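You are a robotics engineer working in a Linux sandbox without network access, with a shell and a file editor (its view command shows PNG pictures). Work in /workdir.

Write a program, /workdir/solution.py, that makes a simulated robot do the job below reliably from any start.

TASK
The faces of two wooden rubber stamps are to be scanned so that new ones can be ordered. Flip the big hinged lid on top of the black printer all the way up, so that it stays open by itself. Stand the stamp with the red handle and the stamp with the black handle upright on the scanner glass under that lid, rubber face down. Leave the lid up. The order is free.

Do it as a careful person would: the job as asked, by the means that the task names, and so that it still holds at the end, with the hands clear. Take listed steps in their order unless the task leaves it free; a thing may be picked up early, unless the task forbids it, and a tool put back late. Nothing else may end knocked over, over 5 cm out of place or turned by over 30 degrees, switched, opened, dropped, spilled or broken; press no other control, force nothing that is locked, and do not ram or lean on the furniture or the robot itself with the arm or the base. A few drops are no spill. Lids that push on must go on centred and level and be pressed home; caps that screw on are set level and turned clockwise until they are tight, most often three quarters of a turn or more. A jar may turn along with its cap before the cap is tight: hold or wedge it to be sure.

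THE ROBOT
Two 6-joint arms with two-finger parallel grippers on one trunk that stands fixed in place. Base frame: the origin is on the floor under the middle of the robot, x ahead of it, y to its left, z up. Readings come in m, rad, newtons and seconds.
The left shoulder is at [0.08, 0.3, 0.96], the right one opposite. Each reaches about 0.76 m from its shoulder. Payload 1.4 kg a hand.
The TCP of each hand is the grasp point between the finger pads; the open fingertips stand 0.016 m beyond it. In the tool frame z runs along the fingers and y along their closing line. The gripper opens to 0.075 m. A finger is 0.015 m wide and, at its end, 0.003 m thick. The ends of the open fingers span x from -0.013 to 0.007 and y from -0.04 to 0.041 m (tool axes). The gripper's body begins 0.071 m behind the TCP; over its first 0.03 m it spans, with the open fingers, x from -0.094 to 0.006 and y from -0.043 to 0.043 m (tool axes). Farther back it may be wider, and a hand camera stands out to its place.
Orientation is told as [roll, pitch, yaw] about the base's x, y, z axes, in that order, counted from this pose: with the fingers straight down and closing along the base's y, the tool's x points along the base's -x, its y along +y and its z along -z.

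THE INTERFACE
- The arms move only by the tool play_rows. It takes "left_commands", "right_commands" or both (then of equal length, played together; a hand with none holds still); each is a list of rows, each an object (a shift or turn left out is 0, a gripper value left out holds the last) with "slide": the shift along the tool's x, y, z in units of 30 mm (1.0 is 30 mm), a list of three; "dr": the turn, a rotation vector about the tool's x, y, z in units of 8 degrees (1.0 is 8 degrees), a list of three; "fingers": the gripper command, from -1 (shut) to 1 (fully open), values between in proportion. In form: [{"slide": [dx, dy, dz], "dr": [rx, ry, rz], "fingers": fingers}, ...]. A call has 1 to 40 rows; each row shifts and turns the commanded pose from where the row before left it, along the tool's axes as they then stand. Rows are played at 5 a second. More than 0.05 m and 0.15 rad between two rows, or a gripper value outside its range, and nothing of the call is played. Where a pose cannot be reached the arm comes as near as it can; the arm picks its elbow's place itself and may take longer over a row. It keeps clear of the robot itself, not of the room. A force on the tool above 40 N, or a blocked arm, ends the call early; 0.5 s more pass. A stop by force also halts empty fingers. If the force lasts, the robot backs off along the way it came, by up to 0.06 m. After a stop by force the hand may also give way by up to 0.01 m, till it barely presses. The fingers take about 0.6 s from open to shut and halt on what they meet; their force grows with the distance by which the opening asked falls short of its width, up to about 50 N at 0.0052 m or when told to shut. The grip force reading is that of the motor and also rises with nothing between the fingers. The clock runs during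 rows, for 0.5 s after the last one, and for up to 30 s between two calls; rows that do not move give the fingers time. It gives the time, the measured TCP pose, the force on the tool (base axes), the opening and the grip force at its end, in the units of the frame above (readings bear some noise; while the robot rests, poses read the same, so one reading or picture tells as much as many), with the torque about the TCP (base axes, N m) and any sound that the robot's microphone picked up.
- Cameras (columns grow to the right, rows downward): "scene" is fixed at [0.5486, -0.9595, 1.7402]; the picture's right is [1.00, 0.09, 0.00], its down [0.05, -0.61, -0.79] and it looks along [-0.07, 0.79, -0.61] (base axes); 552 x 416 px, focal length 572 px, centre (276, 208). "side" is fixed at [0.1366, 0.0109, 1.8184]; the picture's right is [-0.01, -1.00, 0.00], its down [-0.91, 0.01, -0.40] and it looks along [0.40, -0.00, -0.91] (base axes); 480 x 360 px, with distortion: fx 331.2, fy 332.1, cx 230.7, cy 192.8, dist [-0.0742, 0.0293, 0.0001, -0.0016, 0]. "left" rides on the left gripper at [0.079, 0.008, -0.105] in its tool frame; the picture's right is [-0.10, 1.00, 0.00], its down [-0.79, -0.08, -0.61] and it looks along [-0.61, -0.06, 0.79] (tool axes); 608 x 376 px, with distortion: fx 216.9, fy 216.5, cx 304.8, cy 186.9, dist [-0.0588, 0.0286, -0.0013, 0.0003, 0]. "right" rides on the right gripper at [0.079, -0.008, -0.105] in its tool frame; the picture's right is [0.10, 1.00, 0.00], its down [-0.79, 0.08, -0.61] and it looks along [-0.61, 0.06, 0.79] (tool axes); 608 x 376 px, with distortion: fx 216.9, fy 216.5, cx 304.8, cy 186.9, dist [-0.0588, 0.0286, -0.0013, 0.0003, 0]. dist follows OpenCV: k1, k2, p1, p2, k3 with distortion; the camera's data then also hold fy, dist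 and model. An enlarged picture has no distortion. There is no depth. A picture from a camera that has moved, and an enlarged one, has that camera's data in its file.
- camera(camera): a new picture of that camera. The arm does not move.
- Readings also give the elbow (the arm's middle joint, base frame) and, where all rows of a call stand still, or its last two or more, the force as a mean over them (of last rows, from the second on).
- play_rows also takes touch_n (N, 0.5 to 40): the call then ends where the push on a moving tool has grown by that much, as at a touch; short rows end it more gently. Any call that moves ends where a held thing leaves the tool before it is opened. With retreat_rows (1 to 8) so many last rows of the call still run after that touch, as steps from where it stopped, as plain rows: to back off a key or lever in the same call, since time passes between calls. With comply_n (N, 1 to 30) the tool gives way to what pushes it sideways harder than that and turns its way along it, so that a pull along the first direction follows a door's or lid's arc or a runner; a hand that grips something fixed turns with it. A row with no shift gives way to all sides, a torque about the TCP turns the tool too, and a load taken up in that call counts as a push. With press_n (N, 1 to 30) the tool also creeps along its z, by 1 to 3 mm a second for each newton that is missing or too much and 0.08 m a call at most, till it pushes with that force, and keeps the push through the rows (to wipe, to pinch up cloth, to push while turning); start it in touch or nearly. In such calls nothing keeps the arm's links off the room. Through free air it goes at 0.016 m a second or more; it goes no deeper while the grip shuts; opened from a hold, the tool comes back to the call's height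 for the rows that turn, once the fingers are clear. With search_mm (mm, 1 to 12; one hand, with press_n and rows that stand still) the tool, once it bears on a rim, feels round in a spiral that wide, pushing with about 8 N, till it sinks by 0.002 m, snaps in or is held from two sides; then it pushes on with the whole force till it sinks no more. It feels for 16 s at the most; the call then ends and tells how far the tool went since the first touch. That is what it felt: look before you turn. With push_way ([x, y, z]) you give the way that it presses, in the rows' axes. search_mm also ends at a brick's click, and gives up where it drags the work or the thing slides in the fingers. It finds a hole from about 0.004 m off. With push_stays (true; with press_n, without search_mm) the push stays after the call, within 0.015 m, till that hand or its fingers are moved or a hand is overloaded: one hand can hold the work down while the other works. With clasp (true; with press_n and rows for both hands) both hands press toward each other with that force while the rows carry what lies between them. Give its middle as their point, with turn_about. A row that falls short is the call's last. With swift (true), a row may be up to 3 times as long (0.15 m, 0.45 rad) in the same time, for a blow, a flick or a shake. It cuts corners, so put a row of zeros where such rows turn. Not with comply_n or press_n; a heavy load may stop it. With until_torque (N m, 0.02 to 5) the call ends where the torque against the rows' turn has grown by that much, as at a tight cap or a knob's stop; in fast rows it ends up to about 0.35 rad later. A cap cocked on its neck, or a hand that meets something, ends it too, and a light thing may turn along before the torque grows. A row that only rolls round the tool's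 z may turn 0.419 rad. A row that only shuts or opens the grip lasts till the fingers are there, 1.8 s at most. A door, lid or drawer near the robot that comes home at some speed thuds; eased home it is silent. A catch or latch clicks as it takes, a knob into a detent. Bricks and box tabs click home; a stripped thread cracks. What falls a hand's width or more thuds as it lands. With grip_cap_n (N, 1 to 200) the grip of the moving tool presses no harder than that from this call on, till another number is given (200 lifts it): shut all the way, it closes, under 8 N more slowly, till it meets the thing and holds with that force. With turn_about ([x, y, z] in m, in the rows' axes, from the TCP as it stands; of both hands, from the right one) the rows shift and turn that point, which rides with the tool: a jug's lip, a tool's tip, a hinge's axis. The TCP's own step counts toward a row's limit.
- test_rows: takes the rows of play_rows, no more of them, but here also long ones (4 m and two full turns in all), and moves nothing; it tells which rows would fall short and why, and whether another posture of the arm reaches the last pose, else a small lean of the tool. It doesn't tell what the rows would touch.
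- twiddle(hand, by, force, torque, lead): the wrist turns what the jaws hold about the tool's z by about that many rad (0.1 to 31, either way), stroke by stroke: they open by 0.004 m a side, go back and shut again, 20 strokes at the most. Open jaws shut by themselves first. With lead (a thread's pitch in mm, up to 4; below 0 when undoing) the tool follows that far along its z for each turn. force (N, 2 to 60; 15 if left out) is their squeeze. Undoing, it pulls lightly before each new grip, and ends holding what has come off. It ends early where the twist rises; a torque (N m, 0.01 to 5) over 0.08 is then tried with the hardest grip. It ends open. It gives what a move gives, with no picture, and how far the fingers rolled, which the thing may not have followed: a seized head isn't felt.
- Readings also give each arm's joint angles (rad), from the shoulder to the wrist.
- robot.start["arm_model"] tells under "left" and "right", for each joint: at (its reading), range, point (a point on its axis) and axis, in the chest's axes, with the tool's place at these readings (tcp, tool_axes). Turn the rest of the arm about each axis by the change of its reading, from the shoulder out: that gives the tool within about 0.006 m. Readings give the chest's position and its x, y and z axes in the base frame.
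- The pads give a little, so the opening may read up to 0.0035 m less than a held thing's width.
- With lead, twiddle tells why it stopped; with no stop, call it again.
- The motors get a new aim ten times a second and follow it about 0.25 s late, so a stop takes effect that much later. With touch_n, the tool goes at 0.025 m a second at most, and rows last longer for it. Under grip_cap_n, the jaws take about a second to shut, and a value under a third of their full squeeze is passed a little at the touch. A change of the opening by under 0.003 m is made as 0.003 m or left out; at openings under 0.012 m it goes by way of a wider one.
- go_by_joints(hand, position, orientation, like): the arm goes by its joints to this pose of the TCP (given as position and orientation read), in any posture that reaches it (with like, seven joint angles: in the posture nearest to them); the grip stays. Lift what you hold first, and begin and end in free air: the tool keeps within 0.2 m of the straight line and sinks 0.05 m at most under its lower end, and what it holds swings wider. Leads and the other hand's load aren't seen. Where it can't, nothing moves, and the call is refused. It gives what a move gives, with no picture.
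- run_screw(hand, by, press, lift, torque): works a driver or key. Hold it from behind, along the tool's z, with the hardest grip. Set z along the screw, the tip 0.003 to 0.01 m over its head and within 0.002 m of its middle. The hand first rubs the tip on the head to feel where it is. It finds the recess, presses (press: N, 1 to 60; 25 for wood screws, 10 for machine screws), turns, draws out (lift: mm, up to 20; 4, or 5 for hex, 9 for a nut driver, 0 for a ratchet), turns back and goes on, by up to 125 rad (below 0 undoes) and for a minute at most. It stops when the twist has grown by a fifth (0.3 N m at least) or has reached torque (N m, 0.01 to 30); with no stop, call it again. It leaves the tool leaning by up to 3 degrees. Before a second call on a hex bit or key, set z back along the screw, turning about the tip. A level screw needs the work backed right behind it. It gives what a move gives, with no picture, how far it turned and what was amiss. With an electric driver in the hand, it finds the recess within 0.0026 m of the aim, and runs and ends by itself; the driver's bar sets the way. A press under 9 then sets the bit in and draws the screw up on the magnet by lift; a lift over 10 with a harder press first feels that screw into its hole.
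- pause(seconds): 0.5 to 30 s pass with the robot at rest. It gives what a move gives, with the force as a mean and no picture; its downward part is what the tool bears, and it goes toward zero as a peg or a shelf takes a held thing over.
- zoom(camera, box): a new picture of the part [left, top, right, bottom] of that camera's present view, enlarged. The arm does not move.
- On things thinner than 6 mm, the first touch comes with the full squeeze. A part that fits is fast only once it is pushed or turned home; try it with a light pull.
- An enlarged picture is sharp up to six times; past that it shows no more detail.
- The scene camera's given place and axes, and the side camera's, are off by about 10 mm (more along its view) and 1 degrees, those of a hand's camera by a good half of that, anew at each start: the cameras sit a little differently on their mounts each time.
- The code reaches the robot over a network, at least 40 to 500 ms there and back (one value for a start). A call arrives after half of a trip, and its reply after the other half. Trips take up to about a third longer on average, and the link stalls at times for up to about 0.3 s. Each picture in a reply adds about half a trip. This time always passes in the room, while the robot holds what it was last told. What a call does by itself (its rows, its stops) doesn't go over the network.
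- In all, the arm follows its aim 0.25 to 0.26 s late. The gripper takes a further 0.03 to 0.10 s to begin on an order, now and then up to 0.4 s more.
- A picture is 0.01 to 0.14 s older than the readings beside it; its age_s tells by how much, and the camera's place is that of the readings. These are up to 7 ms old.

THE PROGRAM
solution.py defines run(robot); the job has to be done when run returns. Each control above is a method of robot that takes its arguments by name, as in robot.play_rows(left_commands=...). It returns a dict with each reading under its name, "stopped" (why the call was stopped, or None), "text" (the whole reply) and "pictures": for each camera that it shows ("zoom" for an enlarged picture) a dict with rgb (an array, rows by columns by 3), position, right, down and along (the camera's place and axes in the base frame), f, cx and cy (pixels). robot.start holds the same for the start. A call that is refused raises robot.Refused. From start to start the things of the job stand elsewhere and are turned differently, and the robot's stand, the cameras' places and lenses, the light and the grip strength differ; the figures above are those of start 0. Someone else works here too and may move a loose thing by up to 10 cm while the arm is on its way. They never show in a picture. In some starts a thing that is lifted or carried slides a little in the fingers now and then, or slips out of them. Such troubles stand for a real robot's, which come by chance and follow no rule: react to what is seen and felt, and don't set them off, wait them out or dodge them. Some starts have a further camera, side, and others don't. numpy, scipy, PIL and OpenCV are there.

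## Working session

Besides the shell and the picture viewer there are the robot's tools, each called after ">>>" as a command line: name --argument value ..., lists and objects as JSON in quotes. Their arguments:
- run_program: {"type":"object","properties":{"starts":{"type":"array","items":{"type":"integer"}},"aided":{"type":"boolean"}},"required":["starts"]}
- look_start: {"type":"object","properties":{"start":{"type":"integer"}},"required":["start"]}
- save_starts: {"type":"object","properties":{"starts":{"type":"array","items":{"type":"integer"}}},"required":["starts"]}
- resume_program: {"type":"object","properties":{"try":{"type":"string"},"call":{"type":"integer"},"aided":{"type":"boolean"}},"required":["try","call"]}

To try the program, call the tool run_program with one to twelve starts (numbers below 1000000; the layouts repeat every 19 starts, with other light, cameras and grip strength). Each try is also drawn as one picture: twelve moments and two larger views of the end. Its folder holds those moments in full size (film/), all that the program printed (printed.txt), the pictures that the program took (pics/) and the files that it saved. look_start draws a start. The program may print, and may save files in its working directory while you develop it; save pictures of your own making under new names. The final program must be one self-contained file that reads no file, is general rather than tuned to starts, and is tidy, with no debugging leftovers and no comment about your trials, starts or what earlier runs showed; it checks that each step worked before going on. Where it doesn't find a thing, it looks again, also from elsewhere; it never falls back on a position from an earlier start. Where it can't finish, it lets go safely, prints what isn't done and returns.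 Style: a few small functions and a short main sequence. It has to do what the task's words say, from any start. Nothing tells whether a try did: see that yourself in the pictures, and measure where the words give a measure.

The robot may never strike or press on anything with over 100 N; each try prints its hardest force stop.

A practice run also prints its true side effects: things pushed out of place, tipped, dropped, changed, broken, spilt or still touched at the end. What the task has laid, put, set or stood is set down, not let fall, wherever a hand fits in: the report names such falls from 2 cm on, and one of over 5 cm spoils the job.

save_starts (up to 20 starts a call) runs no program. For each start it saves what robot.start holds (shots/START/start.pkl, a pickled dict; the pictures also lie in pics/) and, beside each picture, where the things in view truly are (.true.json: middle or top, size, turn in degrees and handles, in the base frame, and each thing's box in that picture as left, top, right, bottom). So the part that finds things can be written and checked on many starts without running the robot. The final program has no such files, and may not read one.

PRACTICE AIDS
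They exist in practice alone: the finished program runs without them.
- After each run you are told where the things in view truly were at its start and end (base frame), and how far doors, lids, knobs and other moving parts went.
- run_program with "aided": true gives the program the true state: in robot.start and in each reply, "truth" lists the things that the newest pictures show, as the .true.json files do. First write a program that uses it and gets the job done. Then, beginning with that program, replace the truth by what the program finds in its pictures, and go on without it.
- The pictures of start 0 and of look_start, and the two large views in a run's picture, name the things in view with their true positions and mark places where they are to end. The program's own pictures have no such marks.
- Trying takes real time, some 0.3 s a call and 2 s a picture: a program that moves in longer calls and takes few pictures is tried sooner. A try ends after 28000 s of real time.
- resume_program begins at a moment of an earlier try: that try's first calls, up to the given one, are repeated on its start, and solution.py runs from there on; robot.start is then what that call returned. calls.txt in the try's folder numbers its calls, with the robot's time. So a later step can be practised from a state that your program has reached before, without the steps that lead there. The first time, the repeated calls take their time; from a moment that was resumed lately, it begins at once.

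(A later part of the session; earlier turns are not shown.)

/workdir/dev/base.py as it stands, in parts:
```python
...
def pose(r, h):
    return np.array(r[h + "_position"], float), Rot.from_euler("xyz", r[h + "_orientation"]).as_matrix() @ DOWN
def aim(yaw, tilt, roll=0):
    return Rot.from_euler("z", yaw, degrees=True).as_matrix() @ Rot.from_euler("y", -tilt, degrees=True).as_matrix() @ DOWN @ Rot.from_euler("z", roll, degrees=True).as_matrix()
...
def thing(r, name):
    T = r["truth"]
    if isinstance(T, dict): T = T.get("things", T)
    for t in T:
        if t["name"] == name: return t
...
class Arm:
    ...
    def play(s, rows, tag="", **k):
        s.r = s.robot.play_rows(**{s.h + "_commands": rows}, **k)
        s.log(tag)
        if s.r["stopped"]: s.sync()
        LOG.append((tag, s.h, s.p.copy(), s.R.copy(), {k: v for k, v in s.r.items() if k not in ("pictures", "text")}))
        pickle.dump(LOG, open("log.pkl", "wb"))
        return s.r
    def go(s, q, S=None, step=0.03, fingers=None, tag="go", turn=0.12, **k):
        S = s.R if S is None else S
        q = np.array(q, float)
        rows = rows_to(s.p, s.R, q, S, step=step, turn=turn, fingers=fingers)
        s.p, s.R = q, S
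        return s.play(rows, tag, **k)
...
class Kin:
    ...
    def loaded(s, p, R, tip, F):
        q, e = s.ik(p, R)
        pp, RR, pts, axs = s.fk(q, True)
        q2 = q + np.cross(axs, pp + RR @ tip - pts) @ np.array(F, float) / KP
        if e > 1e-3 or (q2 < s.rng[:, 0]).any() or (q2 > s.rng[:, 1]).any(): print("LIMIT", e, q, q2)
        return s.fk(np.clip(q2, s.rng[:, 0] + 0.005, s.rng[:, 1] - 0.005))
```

View /workdir/start0/pics/000_scene.png

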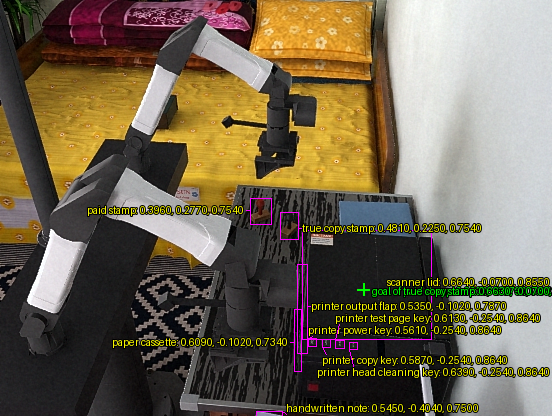

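```bash
cd /workdir; head -32 runs/012_start0/log.txt | cut -c1-200; echo; head -28 runs/012_start8/log.txt | cut -c1-200; echo; cat runs/011_start0/log.txt | cut -c1-200
```

```text
go       t2.7 p [ 0.4194 -0.1753  0.9326] e [ 0.4  0.3 -1.7] [ 0.1  0.7 -0.1] F [1.2, -0.1, -0.5] w 0.0599  [-0.0]
go       t5.3 p [0.5607 0.0212 0.9024] e [-0.2 -3.1  2.4] [0.3 0.2 0.2] F [-2.6, -3.1, 3.9] w 0.0599  [-0.0]
top      t8.8 p [0.5672 0.025  0.8666] e [ 3.2 -0.4 40.7] [ 2.6 -4.7 -2. ] F [-5.6, -5.1, 7.4] w 0.0594  [-0.0]
go       t10.6 p [0.5603 0.0222 0.8822] e [-0.6 -1.3 -7.8] [-0.9  0.2 -0.2] F [1.6, 0.8, -2.2] w 0.0599  [-0.0]
go       t12.3 p [0.5131 0.0234 0.8715] e [ 2.5 -0.2 -8.4] [-0.9  0.7  0.4] F [4.1, 3.9, -0.8] w 0.0599  [-0.0]
go       t13.7 p [0.5146 0.0229 0.8362] e [-1.3 -1.1  0.6] [-0.2  0.2  0.2] F [-2.5, -3.2, 2.0] w 0.0599  [-0.0]
in       t15.8 p [0.5305 0.025  0.8401] e [-2.9  0.5  4.3] [ 0.7 -0.6  0. ] F [-4.5, -4.3, 2.2] w 0.0599  [-0.0]
in       t17.0 p [0.5345 0.0245 0.8401] e [-2.9  0.   4.3] [ 0.7 -0.6 -0.1] F [-3.3, -3.1, 1.3] w 0.0599  [-0.0]
in       t18.2 p [0.5373 0.0253 0.8392] e [-4.   0.9  3.5] [ 0.5 -0.5  0. ] F [-4.8, -2.7, 2.0] w 0.0599  [-0.0]
in       t19.5 p [0.5376 0.0253 0.839 ] e [-7.5  1.4  3.4] [-0.3 -0.1 -0.1] F [-9.5, -5.1, 3.7] w 0.0599  [-0.0]
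F0       t20.9 p [0.5383 0.0241 0.8401] e [-15.8   7.3 -16.6] [-3.5  2.7  0.8] F [-7.0, 0.9, 0.7] w 0.0601  [-0.0]
F5       t22.8 p [0.5389 0.0236 0.8421] e [-21.6   4.5 -53.6] [-7.1  7.6  2. ] F [-6.5, 0.8, -5.2] w 0.0607  [-0.0]
F8       t24.4 p [0.539  0.0235 0.8436] e [-24.2   4.5 -76.8] [-9.6 10.5  2.8] F [-7.5, -0.7, -8.3] w 0.0607  [-0.0]
F10      t25.8 p [0.5443 0.0263 0.8631] e [-21.4   6.8 -74.4] [-9.4  9.9  3. ] F [-4.3, 3.2, -9.7] w 0.0607  [0.0]
F12      t27.7 p [0.576  0.0231 0.9726] e [-0.7  0.9 -5.1] [0.  0.4 0.4] F [0.5, 1.0, -1.1] w 0.0599  [-0.0]
tuck     t29.6 p [ 0.6002 -0.0152  0.9734] e [ -2.    0.9 -13.5] [-0.7  0.8  0.1] F [2.3, 2.2, -3.2] w 0.0599  [-0.0]
a44F6    t32.0 p [ 0.6313 -0.0659  1.0544] e [ 0.6  2.5 -8.1] [-0.6  0.8 -0.2] F [-0.4, -0.6, 0.1] w 0.0599  [-0.0]
a63F3    t34.4 p [ 0.6803 -0.1403  1.0688] e [-1.5  1.6 -7.1] [-0.   0.6  0. ] F [2.9, 1.5, -2.0] w 0.0599  [-0.0]
a75F3    t36.3 p [ 0.7186 -0.1844  1.0845] e [-3.6  1.   1.3] [-0.3 -0.3 -0.3] F [-7.9, -1.0, 0.1] w 0.0599  [-0.0]
a80F2    t37.5 p [ 0.7367 -0.1844  1.089 ] e [-3.2  1.2  4.7] [-0.1 -0.5 -0.1] F [-6.9, -1.2, -0.4] w 0.0599  [-0.0]
press    t41.3 p [ 0.7752 -0.1735  1.0936] e [35.3 12.   9.3] [-0.  -0.6  0.1] F [-8.7, -2.2, 0.2] w 0.0599  [-0.0]
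press    t45.2 p [ 0.813  -0.1613  1.0992] e [73.1 24.2 14.9] [-0.  -0.6  0.2] F [-18.1, -3.6, -2.5] w 0.0599  [-0.0]
go       t47.0 p [ 0.7674 -0.1587  1.0797] e [  5.3   2.6 -19. ] [-0.2  1.6  0.2] F [11.6, 2.1, 0.2] w 0.0599  [-0.0]
go       t50.9 p [ 0.4689 -0.2141  0.9918] e [ 3.5  4.5 -2.5] [-0.3  0.4 -0.1] F [5.3, 2.1, 0.9] w 0.0599  [-0.0]

go       t2.6 p [ 0.4195 -0.1757  0.9327] e [ 0.3 -0.3 -1.7] [ 0.4  0.6 -0.3] F [4.9, 1.2, 0.0] w 0.06  [-0.0]
go       t4.9 p [ 0.6092 -0.0716  0.9018] e [-1.7 -4.9  1.8] [ 0.1  0.1 -0.3] F [-1.3, 0.1, 1.7] w 0.06  [-0.0]
top      t8.2 p [ 0.6174 -0.0661  0.8584] e [ 3.7 -0.2 32.6] [ 1.7 -4.4 -1.3] F [-6.8, -4.1, 7.2] w 0.0595  [-0.0]
go       t9.9 p [ 0.611  -0.0663  0.8838] e [-0.1  0.7 -6.2] [-0.5 -0.1 -0.1] F [2.0, 0.6, -3.6] w 0.06  [-0.0]
go       t11.4 p [ 0.5608 -0.0668  0.8723] e [ 0.2  0.3 -7.6] [-0.8  0.7  0.4] F [4.2, 1.8, -2.5] w 0.06  [-0.0]
go       t12.8 p [ 0.5635 -0.0669  0.8283] e [-2.4 -0.1  0.9] [-0.3  0.1  0.2] F [-2.5, -0.8, 4.3] w 0.06  [-0.0]
in       t14.7 p [ 0.5815 -0.066   0.8319] e [-1.9  0.3  4.3] [ 0.6 -0.7  0. ] F [-4.0, -3.4, 3.0] w 0.06  [-0.0]
in       t15.8 p [ 0.5857 -0.0652  0.8327] e [-1.8  1.   5.1] [ 0.8 -0.8  0.1] F [-3.3, -2.8, 2.9] w 0.06  [-0.0]
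in       t16.9 p [ 0.589  -0.0647  0.833 ] e [-2.5  1.5  5.4] [ 0.8 -0.8  0.1] F [-3.3, -2.6, 1.4] w 0.06  [-0.0]
in       t17.9 p [ 0.5932 -0.0656  0.8324] e [-2.2  0.7  4.8] [ 0.7 -0.7  0.1] F [-4.3, -1.9, 1.6] w 0.06  [-0.0]
in       t19.0 p [ 0.5964 -0.0646  0.8318] e [-3.   1.7  4.2] [ 0.7 -0.7  0.1] F [-8.4, -3.3, 4.0] w 0.06  [-0.0]
in       t20.1 p [ 0.5967 -0.0645  0.8319] e [-6.5  2.1  4.4] [ 0.2 -0.4  0. ] F [-8.4, -3.4, 3.0] w 0.06  [-0.0]
F0       t21.6 p [ 0.5976 -0.0648  0.8332] e [-14.    5.  -23.7] [-2.9  3.9  0. ] F [-4.1, 3.1, -3.2] w 0.0602  [-0.0]
F5       t23.4 p [ 0.5979 -0.0657  0.835 ] e [-21.7   2.1 -68. ] [-6.1 10.4  0.9] F [-8.4, -0.5, -6.1] w 0.0605  [-0.0]
F8       t25.1 p [ 0.5979 -0.0658  0.8369] e [-24.2   2.6 -94.8] [-8.6 14.3  1.5] F [-8.2, 0.0, -5.6] w 0.0607  [-0.0]
F10      t26.4 p [ 0.6045 -0.0627  0.863 ] e [-20.4   5.7 -89.2] [-8.4 13.2  1.6] F [-9.5, 0.6, -6.3] w 0.0605  [0.0]
tuck     t28.2 p [ 0.6381 -0.064   0.8955] e [-3.4  1.4  5.2] [ 0.3 -0.7  0.3] F [-3.3, -1.2, 1.3] w 0.06  [-0.0]
a24F5    t30.7 p [ 0.6522 -0.0769  0.976 ] e [ -3.5   2.  -12.7] [-0.3  1.   0.2] F [-0.2, -0.5, -2.2] w 0.06  [-0.0]
a45F2    t32.8 p [ 0.6871 -0.1399  1.0153] e [-0.3  1.9 -5.8] [ 0.3  0.2 -0. ] F [5.0, 2.1, -0.5] w 0.06  [-0.0]
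a58F1    t34.4 p [ 0.718  -0.1797  1.0473] e [-4.8  1.7  4.2] [ 0.5 -0.6 -0.2] F [-4.2, -0.1, 1.1] w 0.06  [-0.0]
a69F1    t36.1 p [ 0.7543 -0.2126  1.0636] e [-4.2  1.9  3.6] [ 0.1 -0.8 -0.2] F [-7.4, -0.1, -1.2] w 0.06  [-0.0]
a79F1    t37.6 p [ 0.7916 -0.2299  1.0757] e [-2.5  2.8  4.9] [ 0.1 -0.6 -0.2] F [-10.7, 0.5, -1.5] w 0.06  [-0.0]
press    t41.3 p [ 0.8205 -0.2234  1.0809] e [26.3  9.2 10. ] [ 0.1 -0.9 -0. ] F [-9.1, -1.8, -1.0] w 0.06  [-0.0]
press    t44.2 p [ 0.8374 -0.2178  1.0949] e [42.3 14.7 23.5] [ 0.3 -2.6  0. ] F [-2.8, 0.0, 2.7] w 0.06  [-0.0]
go       t45.8 p [ 0.794  -0.2171  1.0687] e [  8.3   0.8 -25.3] [-0.3  3.1  0.1] F [12.1, 1.2, 0.8] w 0.06  [-0.0]
go       t49.5 p [ 0.4676 -0.216   0.993 ] e [ 2.5  2.5 -0.7] [-0.6  2.   0.2] F [3.0, 1.1, 1.3] w 0.06  [-0.0]
cat: runs/011_start0/log.txt: No such file or directory
```

```bash
cd /workdir; python3 -c "
import json
d=json.load(open('shots/0/pics/000_scene.true.json'))
T=d if isinstance(d,list) else d.get('things',d)
for t in T: print(t)
" | cut -c1-420; ls shots/0/pics runs/012_start0 runs/012_start0/film; cat dev/tau.py
```

```text
{'name': 'scanner lid', 'centre': [0.664, -0.07, 0.855], 'handles': [[0.541, -0.072, 0.855]], 'moves': 'turns', 'axis': [0.0, 1.0, 0.0], 'pivot': [0.789, -0.102, 0.862], 'now': -0.0, 'shut_open': [0.0, 88.0], 'box': [302, 230, 431, 339]}
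{'name': 'paid stamp', 'centre': [0.396, 0.277, 0.754], 'size': [0.052, 0.026, 0.068], 'yaw': -145.0, 'tilt': 0, 'foot_top_z': [0.72, 0.788], 'box': [250, 198, 271, 224]}
{'name': 'scanner glass', 'top': [0.663, -0.07, 0.842], 'size': [0.26, 0.21], 'yaw': -90.0}
{'name': 'true copy stamp', 'centre': [0.481, 0.225, 0.754], 'size': [0.052, 0.026, 0.068], 'yaw': -118.0, 'tilt': 0, 'foot_top_z': [0.72, 0.788], 'box': [280, 212, 298, 239]}
{'name': 'printer power key', 'centre': [0.561, -0.254, 0.864], 'handles': [[0.561, -0.254, 0.865]], 'moves': 'slides', 'axis': [0.0, 0.0, -1.0], 'now': -0.0, 'shut_open': [0.0, 0.002], 'box': [308, 338, 316, 346]}
{'name': 'printer copy key', 'centre': [0.587, -0.254, 0.864], 'handles': [[0.587, -0.254, 0.865]], 'moves': 'slides', 'axis': [0.0, 0.0, -1.0], 'now': -0.0, 'shut_open': [0.0, 0.002], 'box': [322, 339, 330, 347]}
{'name': 'printer test page key', 'centre': [0.613, -0.254, 0.864], 'handles': [[0.613, -0.254, 0.865]], 'moves': 'slides', 'axis': [0.0, 0.0, -1.0], 'now': -0.0, 'shut_open': [0.0, 0.002], 'box': [335, 340, 344, 348]}
{'name': 'handwritten note', 'centre': [0.545, -0.404, 0.75], 'corners': [[0.464, -0.338, 0.75], [0.452, -0.452, 0.75], [0.626, -0.471, 0.75], [0.638, -0.356, 0.75]], 'top_z': 0.751, 'own_corners': [[0.452, -0.452, 0.75], [0.626, -0.471, 0.75], [0.638, -0.356, 0.75], [0.464, -0.338, 0.75]], 'lies_open': 1.0, 'box': [256, 411, 282, 416]}
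{'name': 'printer head cleaning key', 'centre': [0.639, -0.254, 0.864], 'handles': [[0.639, -0.254, 0.865]], 'moves': 'slides', 'axis': [0.0, 0.0, -1.0], 'now': -0.0, 'shut_open': [0.0, 0.002], 'box': [349, 342, 357, 349]}
{'name': 'printer output flap', 'centre': [0.535, -0.102, 0.787], 'handles': [[0.529, -0.102, 0.8]], 'moves': 'turns', 'axis': [0.0, -1.0, 0.0], 'pivot': [0.536, -0.102, 0.766], 'now': 0.0, 'shut_open': [0.0, 88.0], 'box': [297, 264, 307, 353]}
{'name': 'paper slip', 'centre': [0.424, -0.095, 0.72], 'corners': [[0.434, -0.044, 0.72], [0.375, -0.109, 0.72], [0.415, -0.145, 0.72], [0.474, -0.08, 0.72]], 'top_z': 0.721, 'own_corners': [[0.415, -0.145, 0.72], [0.474, -0.08, 0.72], [0.434, -0.044, 0.72], [0.375, -0.109, 0.72]], 'lies_open': 1.0}
{'name': 'usb lead', 'centre': [0.544, -0.543, 0.768], 'corners': [[0.568, -0.447, 0.752], [0.568, -0.447, 0.752], [0.544, -0.601, 0.771], [0.592, -0.608, 0.771]], 'top_z': 0.772}
{'name': 'paper cassette', 'centre': [0.609, -0.102, 0.734], 'handles': [[0.526, -0.102, 0.75]], 'moves': 'slides', 'axis': [-1.0, 0.0, 0.0], 'now': 0.0, 'shut_open': [0.0, 0.165], 'box': [294, 309, 301, 371]}
{'name': 'wad of copy paper', 'centre': [0.623, -0.102, 0.733], 'size': [0.21, 0.148, 0.005], 'yaw': -90.0, 'tilt': 0, 'foot_top_z': [0.731, 0.736]}
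{'name': 'printer plug', 'centre': [0.711, -0.421, 0.784], 'size': [0.034, 0.036, 0.037], 'yaw': 12.0, 'tilt': 0, 'foot_top_z': [0.765, 0.802]}
{'name': 'printer cord', 'centre': [0.73, -0.338, 0.763], 'corners': [[0.781, -0.283, 0.745], [0.702, -0.393, 0.792], [0.707, -0.404, 0.792], [0.781, -0.283, 0.745]], 'top_z': 0.793}
runs/012_start0:
calls.txt
film
film.png
log.pkl
log.txt
pics
printed.txt
solution.py

runs/012_start0/film:
00_0s.png
01_5s.png
02_11s.png
03_16s.png
04_21s.png
05_28s.png
06_28s.png
07_34s.png
08_41s.png
09_47s.png
10_52s.png
11_52s.png

shots/0/pics:
000_left.json
000_left.png
000_left.true.json
000_right.json
000_right.png
000_right.true.json
000_scene.json
000_scene.png
000_scene.true.json
000_side.json
000_side.png
000_side.true.json
import sys; sys.path.insert(0,'/workdir/dev')
from base import *
S0=pickle.load(open('/workdir/shots/0/start.pkl','rb')); KK={h:Kin(S0,h) for h in ['left','right']}
for f in sys.argv[2:]:
    L=pickle.load(open(f'/workdir/runs/{f}/log.pkl','rb'))
    for tag,h,p,R,r in L:
        if tag[0] not in sys.argv[1]: continue
        K=KK[h]
        q=np.array(r[h+'_joint angles'])[J6]
        qc,e=K.ik(p,R,q)
        pp,RR,pts,axs=K.fk(q,True)
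        tau=np.cross(axs,pp-pts)@np.array(r[h+'_ft_force'])+axs@np.array(r[h+'_ft_torque'])
        print(f[-7:],tag.ljust(5),'K*dq',np.round((qc-q)*KP,2),'tau',np.round(-tau,2),'q4',np.round(q[3],2),np.round(qc[3],2))
```

```bash
cd /workdir; for d in runs/0*; do echo $d $(ls $d/pics | tr '\n' ' ' | sed 's/[0-9a-z_]*\.json//g'); done; ls pics dev; cat dev/mont.py
```

```text
runs/002_start0 000_left.png 000_right.png 000_scene.png 000_side.png 003_zoom.png 007_zoom.png 010_zoom.png 013_zoom.png 014_left.png 016_zoom.png
runs/003_start0 000_left.png 000_right.png 000_scene.png 000_side.png 003_zoom.png 004_zoom.png 007_zoom.png 008_zoom.png 010_zoom.png 011_zoom.png 016_zoom.png 020_zoom.png
runs/004_start0 000_left.png 000_right.png 000_scene.png 000_side.png 009_zoom.png 013_zoom.png 015_zoom.png 019_zoom.png 023_zoom.png 026_zoom.png 030_zoom.png 034_zoom.png 035_zoom.png
runs/005_start0 000_left.png 000_right.png 000_scene.png 000_side.png 012_zoom.png 016_zoom.png 019_zoom.png 023_zoom.png 026_zoom.png 030_zoom.png 033_zoom.png
runs/006_start0 035_zoom.png 040_zoom.png 044_zoom.png 049_zoom.png 052_zoom.png
runs/007_start0 035_zoom.png 038_zoom.png 040_zoom.png 042_zoom.png 045_zoom.png 047_zoom.png 049_zoom.png 052_zoom.png
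runs/008_start0 000_left.png 000_right.png 000_scene.png 000_side.png 010_zoom.png 018_zoom.png 020_zoom.png 035_zoom.png 039_right.png 040_scene.png 042_zoom.png 044_zoom.png 045_zoom.png
runs/009_start0 000_left.png 000_right.png 000_scene.png 000_side.png 017_zoom.png 027_zoom.png 041_zoom.png 046_right.png 047_scene.png 048_side.png
runs/010_start0 022_zoom.png 032_zoom.png 046_zoom.png 050_right.png 051_scene.png 052_side.png
runs/011_start0 000_left.png 000_right.png 000_scene.png 000_side.png 023_zoom.png 027_scene.png 031_right.png 032_scene.png
runs/011_start8 000_left.png 000_right.png 000_scene.png 000_side.png 027_zoom.png
runs/012_start0 000_left.png 000_right.png 000_scene.png 000_side.png 033_right.png 034_scene.png
runs/012_start12 000_left.png 000_right.png 000_scene.png 000_side.png 031_right.png 032_scene.png
runs/012_start17 000_left.png 000_right.png 000_scene.png 000_side.png 031_right.png 032_scene.png
runs/012_start8 000_left.png 000_right.png 000_scene.png 000_side.png 034_right.png 035_scene.png
dev:
base.py
cap.py
fitk.py
kin.py
mont.py
pr.sh
tau.py

pics:
import sys, os
from PIL import Image, ImageDraw
# usage: mont.py out cols width files...   env G gamma, FLIP=1 turns by 180
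out,cols,w=sys.argv[1],int(sys.argv[2]),int(sys.argv[3]); fs=sys.argv[4:]
g=float(os.environ.get('G',1))
ims=[Image.open(f).convert('RGB') for f in fs]
ims=[im.resize((w,int(im.height*w/im.width)),Image.LANCZOS).point(lambda v:int(255*(v/255)**g)) for im in ims]
if os.environ.get('FLIP'): ims=[im.rotate(int(os.environ['FLIP']),expand=True) for im in ims]
w=max(im.width for im in ims)
H=max(im.height for im in ims); rows=(len(ims)+cols-1)//cols
M=Image.new('RGB',(w*cols,H*rows))
for k,im in enumerate(ims):
    p=fs[k].split('/')
    ImageDraw.Draw(im).text((3,3),(p[-3] if len(p)>2 else '')+'/'+p[-1],fill=(0,255,0))
    M.paste(im,((k%cols)*w,(k//cols)*H))
M.save(out)
```

```bash
cd /workdir; G=0.6 python3 dev/mont.py /tmp/m.png 3 520 runs/003_start0/pics/00{3,4,7,8}_zoom.png runs/003_start0/pics/01{0,1,6}_zoom.png runs/011_start0/pics/0{23_zoom,31_right}.png; G=0.6 python3 dev/mont.py /tmp/m2.png 3 520 runs/007_start0/pics/*zoom.png runs/011_start0/pics/032_scene.png
```

```text
(no output)
```

View /tmp/m.png

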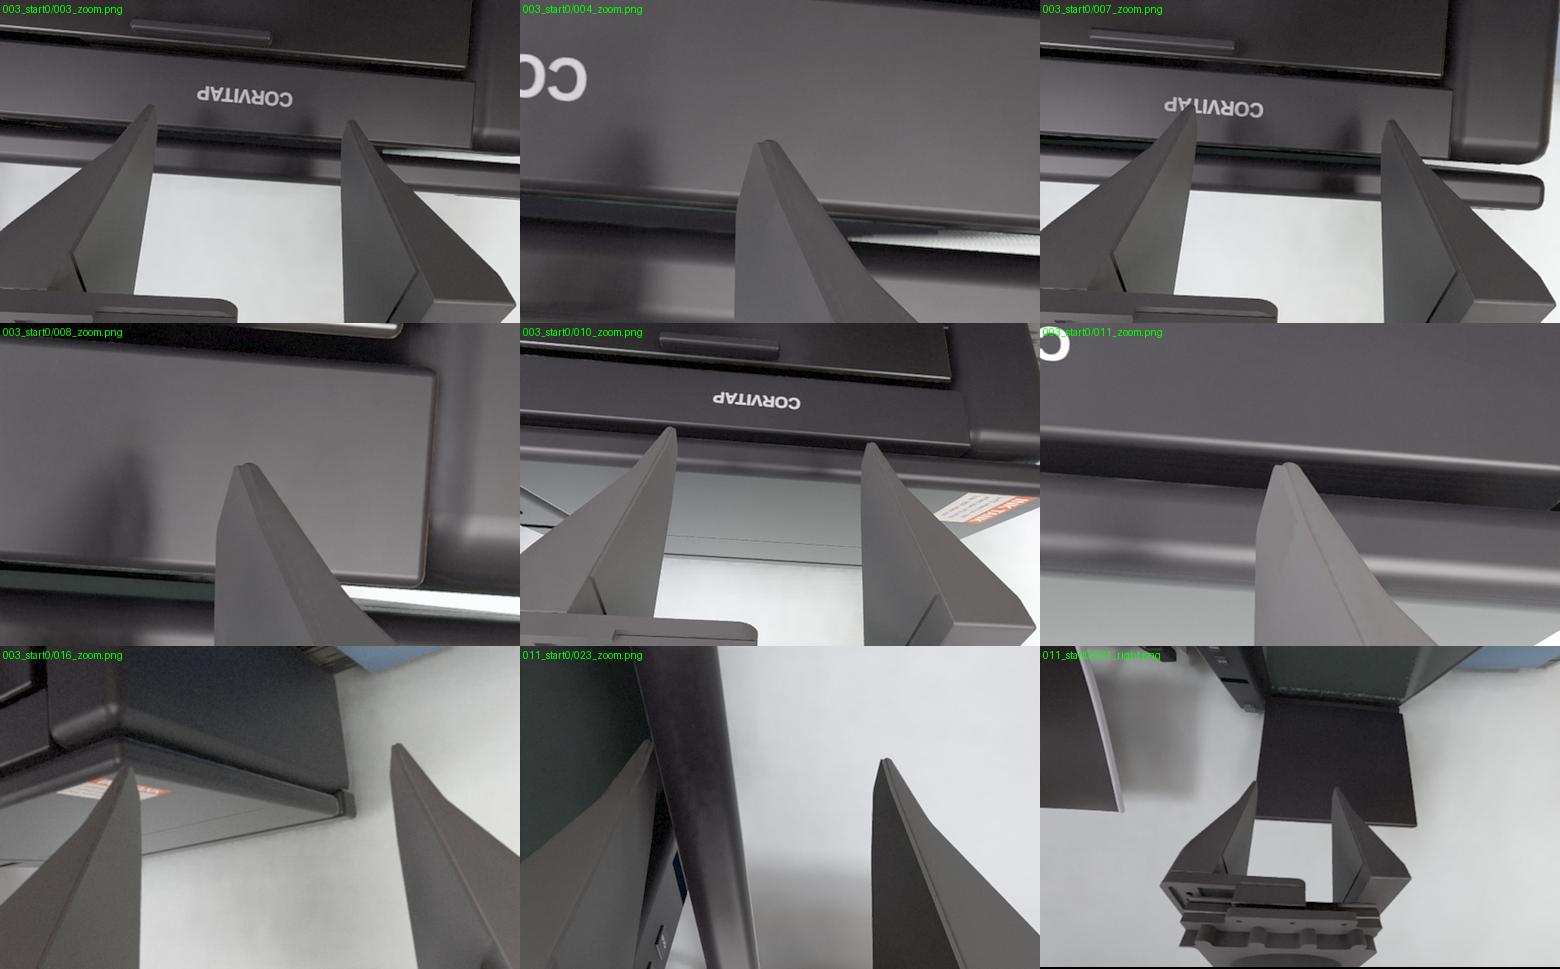

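View /tmp/m2.png

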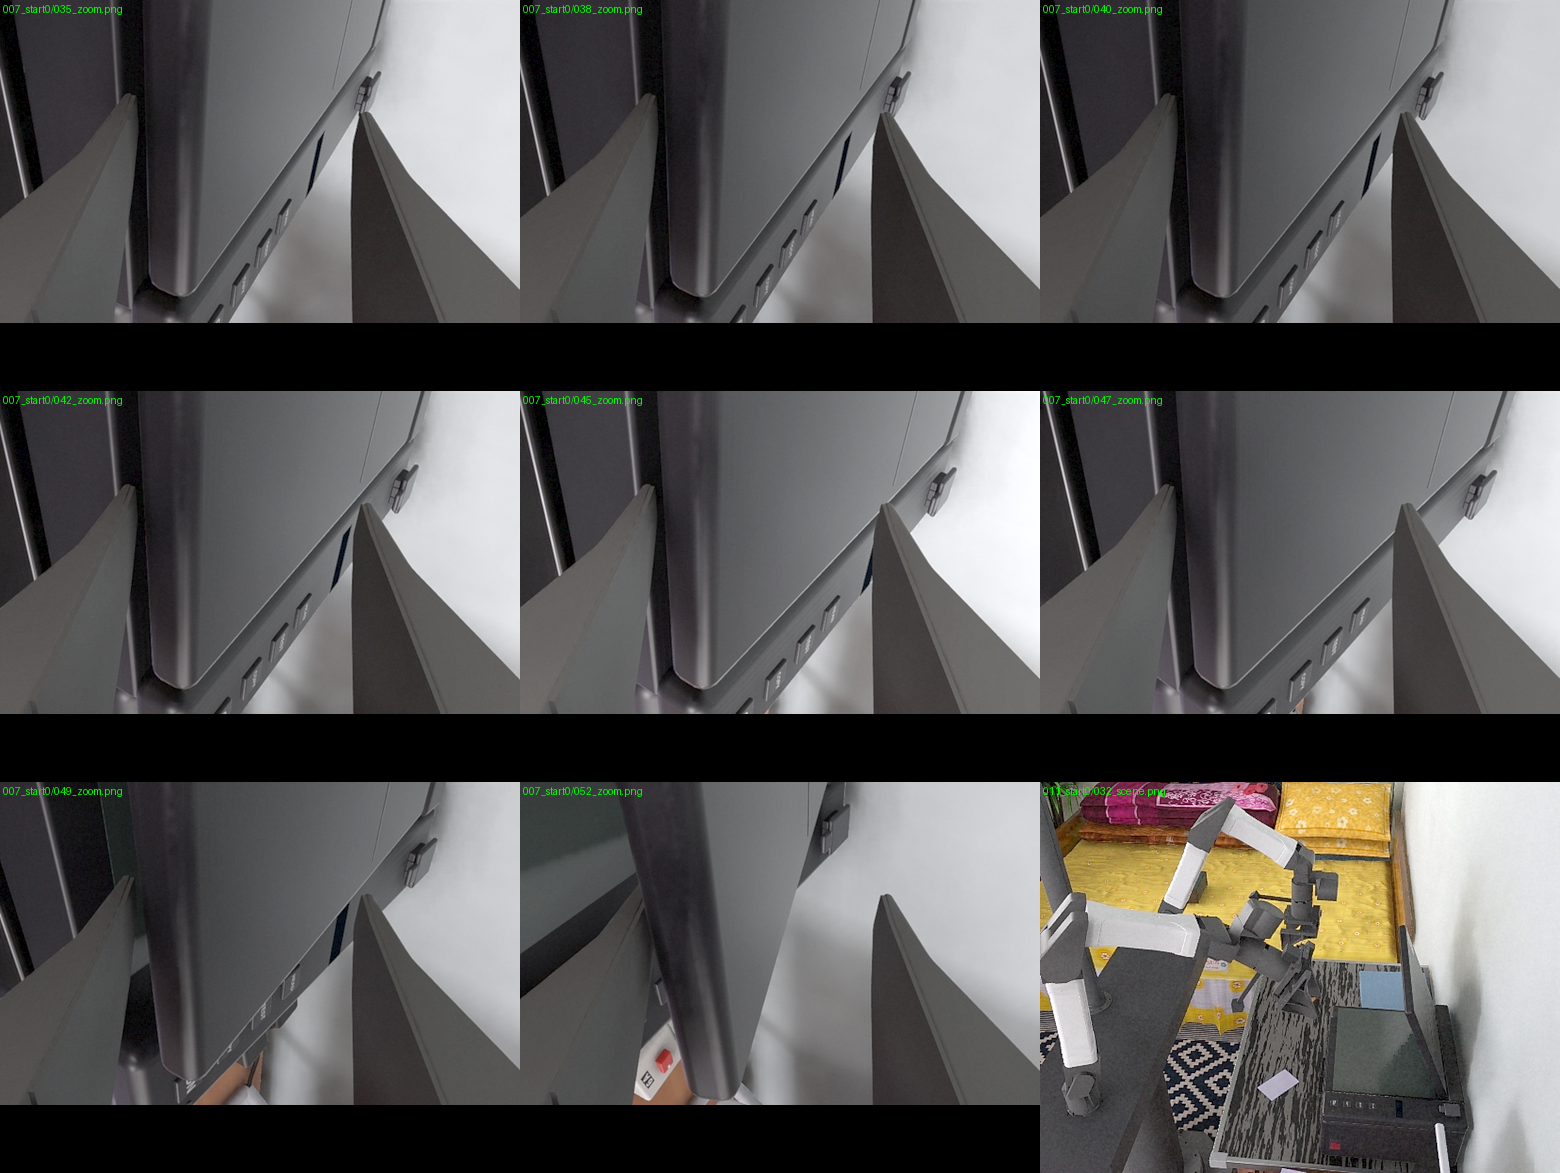

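```bash
cd /workdir; for r in 005 006 007; do echo == $r; cut -c1-190 runs/${r}_start0/printed.txt | head -34; done
```

```text
== 005
go       t2.7 p [ 0.4207 -0.2205  0.9288] e [ 0.7 -0.5 -1.2] [-0.1  0.9  0.4] F [3.3, -0.1, -0.1] w 0.0599  [-0.0]
go       t5.1 p [ 0.5046 -0.1515  0.8621] e [-0.9 -2.5  1.2] [-0.3  0.3  0.2] F [-3.6, -0.7, 6.1] w 0.0599  [-0.0]
tipoff [ 0.0055 -0.003  -0.0349]
in       t6.4 p [ 0.5097 -0.15    0.864 ] e [-0.8 -1.   3.1] [-0.1 -0.4  0.1] F [-1.6, -0.9, 1.5] w 0.0599  [-0.0]
in       t7.6 p [ 0.5145 -0.1486  0.865 ] e [-1.   0.4  4.1] [ 0.  -0.6  0.1] F [-2.4, -1.8, 0.0] w 0.0599  [-0.0]
in       t8.8 p [ 0.52   -0.1481  0.8651] e [-0.5  0.9  4.2] [ 0.1 -0.6  0.1] F [-3.1, 0.1, 2.3] w 0.0599  [-0.0]
in       t10.1 p [ 0.5249 -0.1486  0.8645] e [-0.6  0.4  3.6] [ 0.1 -0.6 -0. ] F [-2.4, 0.3, 2.1] w 0.0599  [-0.0]
in       t11.3 p [ 0.53   -0.1486  0.8659] e [-0.5  0.4  5. ] [ 0.2 -0.7 -0. ] F [-3.5, -0.7, 2.4] w 0.0599  [-0.0]
in       t12.6 p [ 0.533  -0.1484  0.8614] e [-2.5  0.6  0.5] [-0.   0.2  0.1] F [-4.3, -0.6, 1.7] w 0.0599  [-0.0]
in       t13.8 p [ 0.5338 -0.147   0.8557] e [-6.7  2.  -5.2] [-0.3  1.3  0.6] F [-5.8, 0.5, 1.6] w 0.0601  [-0.0]
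up       t15.7 p [ 0.534  -0.147   0.8554] e [-6.5  2.  -9.5] [-0.4  1.5  0.7] F [-4.2, 0.8, -1.5] w 0.0599  [-0.0]
up       t17.1 p [ 0.5343 -0.1472  0.8568] e [ -6.2   1.8 -12.1] [-0.5  1.8  0.7] F [-2.2, -0.2, -3.6] w 0.0601  [-0.0]
up       t19.1 p [ 0.5345 -0.1473  0.8602] e [ -6.    1.7 -12.7] [-0.5  1.9  0.7] F [-1.7, 1.2, -3.3] w 0.0601  [-0.0]
up       t20.5 p [ 0.5346 -0.1472  0.8633] e [ -5.9   1.8 -13.6] [-0.6  2.1  0.7] F [-3.0, 0.7, -2.4] w 0.0601  [-0.0]
up       t22.5 p [ 0.5346 -0.1471  0.8665] e [ -5.9   1.9 -14.4] [-0.6  2.2  0.7] F [-1.6, 0.5, -3.3] w 0.0601  [-0.0]
up       t23.9 p [ 0.5346 -0.1473  0.8712] e [ -5.9   1.7 -13.7] [-0.6  2.2  0.7] F [-1.9, 0.2, -2.2] w 0.0601  [-0.0]
up       t25.8 p [ 0.5347 -0.1473  0.8746] e [ -5.8   1.7 -14.3] [-0.6  2.3  0.7] F [-2.0, 0.0, -3.5] w 0.0601  [-0.0]
up       t27.3 p [ 0.5352 -0.1469  0.8816] e [ -5.3   2.1 -11.3] [-0.5  1.8  0.7] F [0.7, 2.0, -4.8] w 0.0601  [-0.0]
up       t29.2 p [ 0.5355 -0.1472  0.8846] e [ -5.    1.8 -12.3] [-0.5  1.8  0.7] F [-1.9, 0.7, -2.6] w 0.0601  [-0.0]
up       t30.6 p [ 0.5355 -0.1479  0.8883] e [ -5.    1.1 -12.6] [-0.5  1.9  0.6] F [-2.1, 0.3, -3.5] w 0.0601  [-0.0]
deep     t32.8 p [ 0.5404 -0.146   0.8801] e [-15.1   3.  -25.8] [-1.4  5.   1.5] F [-9.9, -0.8, 0.2] w 0.0601  [0.0]
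== 006
up       t34.2 p [ 0.5407 -0.146   0.8806] e [-14.8   3.  -29.3] [-1.6  5.2  1.5] F [-7.8, -1.2, -2.0] w 0.0601  [0.0]
up       t36.1 p [ 0.5408 -0.146   0.8811] e [-14.7   3.  -32.8] [-1.7  5.6  1.5] F [-3.5, 0.0, -5.4] w 0.0603  [0.0]
up       t37.6 p [ 0.5412 -0.146   0.8815] e [-14.3   3.  -36.4] [-1.8  6.2  1.6] F [-1.0, 1.1, -6.1] w 0.0603  [0.0]
up       t39.0 p [ 0.5416 -0.1459  0.8816] e [-13.9   3.1 -40.3] [-2.   6.7  1.7] F [0.0, 2.0, -8.0] w 0.0603  [0.0]
up       t40.9 p [ 0.5399 -0.1466  0.8827] e [-15.6   2.4 -43.2] [-2.2  7.4  1.7] F [-0.5, 1.2, -6.9] w 0.0603  [0.0]
up       t42.4 p [ 0.5394 -0.1457  0.8915] e [-16.1   3.3 -38.4] [-2.   7.   2.1] F [-3.9, 0.0, -2.2] w 0.0603  [-0.0]
up       t43.8 p [ 0.5393 -0.1457  0.8968] e [-16.2   3.3 -37.1] [-1.9  6.9  2.1] F [-5.5, -0.8, -2.9] w 0.0603  [-0.0]
up       t45.7 p [ 0.5392 -0.1458  0.9003] e [-16.3   3.2 -37.6] [-1.9  6.6  2.1] F [-4.9, -1.3, -4.5] w 0.0601  [-0.0]
up       t47.2 p [ 0.5522 -0.1455  0.9314] e [ -3.3   3.5 -10.5] [-0.7  2.   1.3] F [0.6, 0.6, -1.1] w 0.0599  [-0.0]
up       t48.6 p [ 0.5533 -0.1469  0.9361] e [-2.2  2.1 -9.8] [-0.6  1.4  0.9] F [0.1, -1.0, -3.0] w 0.0599  [-0.0]
deep     t50.8 p [ 0.5707 -0.1476  0.9558] e [0.2 1.4 4.9] [ 0.  -0.6  0.3] F [-4.1, -1.0, 1.6] w 0.0599  [-0.0]
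== 007
tip [ 0.5429 -0.1499  0.8452] (12, 0, 0)
F        t34.4 p [ 0.5417 -0.1472  0.8808] e [-22.8  14.7 -35.5] [-1.3  6.9  4.7] F [-11.0, 0.2, -0.5] w 0.0601  [0.0]
tip [ 0.5437 -0.1509  0.8456] (16, 0, 0)
F        t36.5 p [ 0.5435 -0.1479  0.8808] e [-29.7  20.8 -48.8] [-1.7  9.5  6.1] F [-17.1, -2.0, 2.2] w 0.0605  [0.0]
tip [ 0.5446 -0.1514  0.8455] (16, 0, 3)
F        t38.6 p [ 0.5451 -0.1481  0.8818] e [-35.3  19.9 -68. ] [-3.1 12.7  6.4] F [-14.0, -0.2, -1.3] w 0.0605  [0.0]
tip [ 0.5451 -0.1515  0.8465] (16, 0, 6)
F        t40.7 p [ 0.5467 -0.148   0.883 ] e [-40.2  19.2 -88.3] [-4.9 16.   6.9] F [-12.3, 0.4, -5.3] w 0.0607  [0.1]
tip [ 0.5454 -0.1513  0.8477] (16, 0, 9)
F        t42.9 p [ 0.5486 -0.1479  0.8839] e [ -44.5   18.4 -109.6] [-6.3 19.3  7.1] F [-7.0, 1.9, -10.4] w 0.0608  [0.1]
tip [ 0.5456 -0.1512  0.8487] (16, 0, 12)
F        t45.0 p [ 0.5508 -0.148   0.8847] e [ -48.4   17.5 -130.9] [-7.4 22.4  7.6] F [-5.8, 1.0, -13.1] w 0.061  [0.1]
tip [ 0.546  -0.1512  0.8497] (16, 0, 14)
F        t47.0 p [ 0.5565 -0.1504  0.9057] e [ -48.    14.8 -125. ] [-7.3 22.2  6.8] F [-11.8, -0.4, -9.6] w 0.061  [5.5]
tip [ 0.5511 -0.1529  0.8707] (14, 0, 14)
F        t48.9 p [ 0.5711 -0.1518  0.9556] e [-32.5  13.7 -89. ] [-5.8 16.3  5.2] F [-8.4, 0.7, -5.9] w 0.0607  [18.7]
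```

```bash
cd /workdir; G=0.6 python3 dev/mont.py /tmp/m.png 3 520 runs/002_start0/pics/0{03,07,10,13,16}_zoom.png runs/002_start0/pics/014_left.png runs/008_start0/pics/04{2,4,5}_zoom.png
```

```text
(no output)
```

View /tmp/m.png

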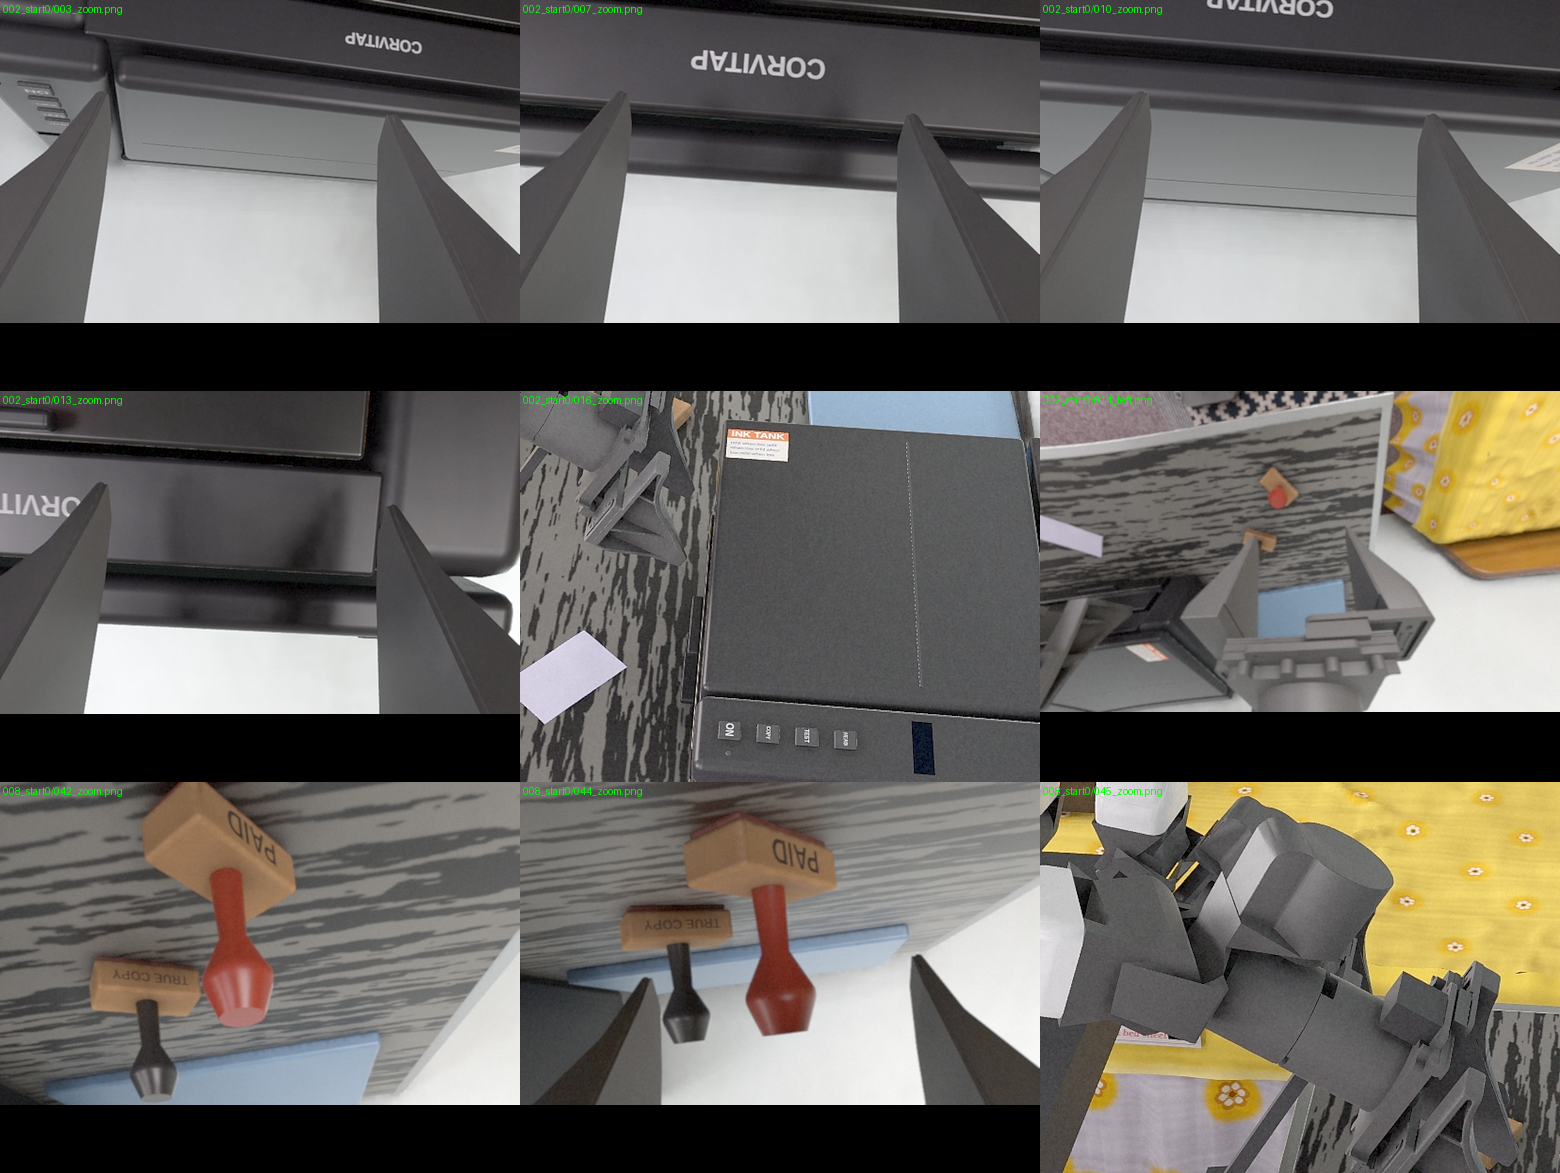

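```bash
cd /workdir; cat dev/base.py > solution.py; cat >> solution.py <<'EOF'
def run(robot):
    r = robot.start
    h = np.array(thing(r, "scanner lid")["handles"][0])
    A = Arm(robot, "right"); K = Kin(r, "right")
    def tool(t): return aim(0, t, -90)
    def U(w): return np.array([-0.003, -w / 2, 0.016])
    def L(w): return np.array([-0.003, w / 2, 0.016])
    def g(w): return 2 * w / 0.075 - 1
    y = float(np.clip(-0.3 + np.sqrt(max(0, 0.58 ** 2 - (h[0] - 0.06) ** 2)), h[1] - 0.1, h[1] + 0.1))
    def at(tip): p, R = pose(A.r, "right"); return p + R @ tip
    def lid(): return thing(A.r, "scanner lid")["now"]
    def to(t, tip, S, F=(0, 0, 0), **k):
        A.tip = tip
        A.go(*K.loaded(np.array(t) - S @ tip, S, tip, F), **k)
    def shot(): robot.zoom(camera="right", box=[244, 130, 364, 210])
    S = tool(70); w = 0.05
    A.go([0.42, -0.2, 0.96], aim(0, 50, -45), fingers=g(w))
    to([h[0] - 0.03, y, 0.86], L(w), S)
    to([h[0] - 0.025, y, 0.826], L(w), S, step=0.015)
    for k in range(8):
        t = np.array([h[0] - 0.008 + 0.004 * k, y, 0.826])
        to(t, L(w), S, step=0.003, tag="in")
        if t[0] - at(L(w))[0] > 0.005: break
    face = at(L(w))[0]
    shot()
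    u = at(U(w)); u[0] -= 0.008; u[1] = y
    to(u, U(w), S, step=0.004, tag="back")
    u[2] = 0.835
    to(u, U(w), S, step=0.006, tag="rest")
    shot()
    w = 0.0175
    to(u, U(w), S, step=0.003, fingers=g(w), tag="narrow")
    shot()
    for k in range(8):
        u[0] += 0.004
        to(u, U(w), S, step=0.003, tag="push")
        print("L", at(L(w)) - [face, 0, 0], "lag", u[0] - at(U(w))[0])
        if u[0] - at(U(w))[0] > 0.008: break
    shot()
    for tilt in [70, 76, 82, 88]:
        t = at(L(w)); t[1] = y
        to(t, L(w), tool(tilt), (7, 0, 0), step=0.004, turn=0.04, tag=f"t{tilt}")
        print(tilt, "L", at(L(w)) - [face, 0, 0], np.degrees(np.arccos(-pose(A.r, "right")[1][2, 2])), lid())
        shot()
    A.play([{"fingers": -1}], "pinch")
    print(A.r["right_gripper_width"], A.r["right_gripper_force"], lid())
    shot()
EOF
```

```text
(no output)
```

>>> run_program --starts '[0]' --aided true

```text
start 0: the program ran to its end; ended at 36 s after 27 calls; force stops 0; side effects: printer lid is still touched; printer lid was not taken as far as it goes; picture: runs/013_start0/film.png
truly, at the start (base frame, m): scanner lid middle [0.664, -0.07, 0.855], turned to -0.0 degrees (shut 0.0, open 88.0); paid stamp middle [0.396, 0.277, 0.754], turned -145.0 degrees; scanner glass top [0.663, -0.07, 0.842], turned -90.0 degrees; true copy stamp middle [0.481, 0.225, 0.754], turned -118.0 degrees; printer power key middle [0.561, -0.254, 0.864], slid to -0.0 (shut 0.0, open 0.002); printer copy key middle [0.587, -0.254, 0.864], slid to -0.0 (shut 0.0, open 0.002); printer test page key middle [0.613, -0.254, 0.864], slid to -0.0 (shut 0.0, open 0.002); handwritten note middle [0.545, -0.404, 0.75], its own corners [[0.452,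 -0.452, 0.75], [0.626, -0.471, 0.75], [0.638, -0.356, 0.75], [0.464, -0.338, 0.75]], 100% lying open; printer head cleaning key middle [0.639, -0.254, 0.864], slid to -0.0 (shut 0.0, open 0.002); printer output flap middle [0.535, -0.102, 0.787], turned to 0.0 degrees (shut 0.0, open 88.0); paper slip middle [0.424, -0.095, 0.72], its own corners [[0.415, -0.145, 0.72], [0.474, -0.08, 0.72], [0.434, -0.044, 0.72], [0.375, -0.109, 0.72]], 100% lying open; usb lead middle [0.544, -0.543, 0.768]; paper cassette middle [0.609, -0.102, 0.734], slid to 0.0 (shut 0.0, open 0.165); wad of copy paper middle [0.623, -0.102, 0.733], turned -90.0 degrees; printer plug middle [0.711, -0.421, 0.784], turned 12.0 degrees; printer cord middle [0.73, -0.338, 0.763]
truly, at the end (base frame, m): scanner lid middle [0.666, -0.069, 0.855], turned to -0.0 degrees (shut 0.0, open 88.0); paid stamp middle [0.396, 0.277, 0.754], turned -145.0 degrees; scanner glass top [0.665, -0.069, 0.842], turned -91.0 degrees; true copy stamp middle [0.481, 0.225, 0.754], turned -118.0 degrees; printer output flap middle [0.537, -0.1, 0.787], turned to 0.0 degrees (shut 0.0, open 88.0); paper cassette middle [0.611, -0.101, 0.734], slid to 0.0 (shut 0.0, open 0.165); wad of copy paper middle [0.625, -0.101, 0.733], turned -91.0 degrees; paper slip middle [0.424, -0.095, 0.72], its own corners [[0.415, -0.145, 0.72], [0.474, -0.08, 0.72], [0.434, -0.044, 0.72], [0.375, -0.109, 0.72]], 100% lying open; printer middle [0.683, -0.102, 0.794], turned -91.0 degrees; printer power key middle [0.561, -0.252, 0.864], slid to -0.0 (shut 0.0, open 0.002); printer copy key middle [0.587, -0.253, 0.864], slid to -0.0 (shut 0.0, open 0.002); printer test page key middle [0.613, -0.253, 0.864], slid to -0.0 (shut 0.0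, open 0.002); printer head cleaning key middle [0.639, -0.253, 0.864], slid to -0.0 (shut 0.0, open 0.002); document folder middle [0.72, 0.24, 0.726], turned 3.0 degrees; ink port flap middle [0.791, -0.253, 0.871], turned to -0.0 degrees (shut 0.0, open 100.0); printer cord middle [0.73, -0.339, 0.763]
truly, parts that move: scanner lid turns from 0 (shut) to 88 (open) degrees: -0 at the start, -0 to -0 on the way, -0 at the end; printer power key slides from 0 (shut) to 2 (open) mm: -0 at the start, -0 to -0 on the way, -0 at the end; printer copy key slides from 0 (shut) to 2 (open) mm: -0 at the start, -0 to -0 on the way, -0 at the end; printer test page key slides from 0 (shut) to 2 (open) mm: -0 at the start, -0 to -0 on the way, -0 at the end; printer head cleaning key slides from 0 (shut) to 2 (open) mm: -0 at the start, -0 to -0 on the way, -0 at the end; printer output flap turns from 0 (shut) to 88 (open) degrees: 0 at the start, 0 to 0 on the way, 0 at the end; paper cassette slides from 0 (shut) to 165 (open) mm: 0 at the start, 0 to 0 on the way, 0 at the end; ink port flap turns from 0 (shut) to 100 (open) degrees: -0 at the start, -0 to -0 on the way, -0 at the end
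L [0.0044 0.0274 0.8479] lag 0.004486237238803814
L [0.005  0.0275 0.8477] lag 0.0077503617988026186
L [0.0053 0.0273 0.8475] lag 0.011313888944420092
70 L [0.0059 0.0267 0.8506] 71.16160250711599 -0.0
76 L [0.0052 0.0259 0.8521] 75.63045831450752 -0.0
82 L [0.0052 0.0259 0.8514] 81.47459846760307 -0.0
88 L [0.0045 0.0261 0.8518] 87.37606375745054 -0.0
0.0 35.7 -0.0
```

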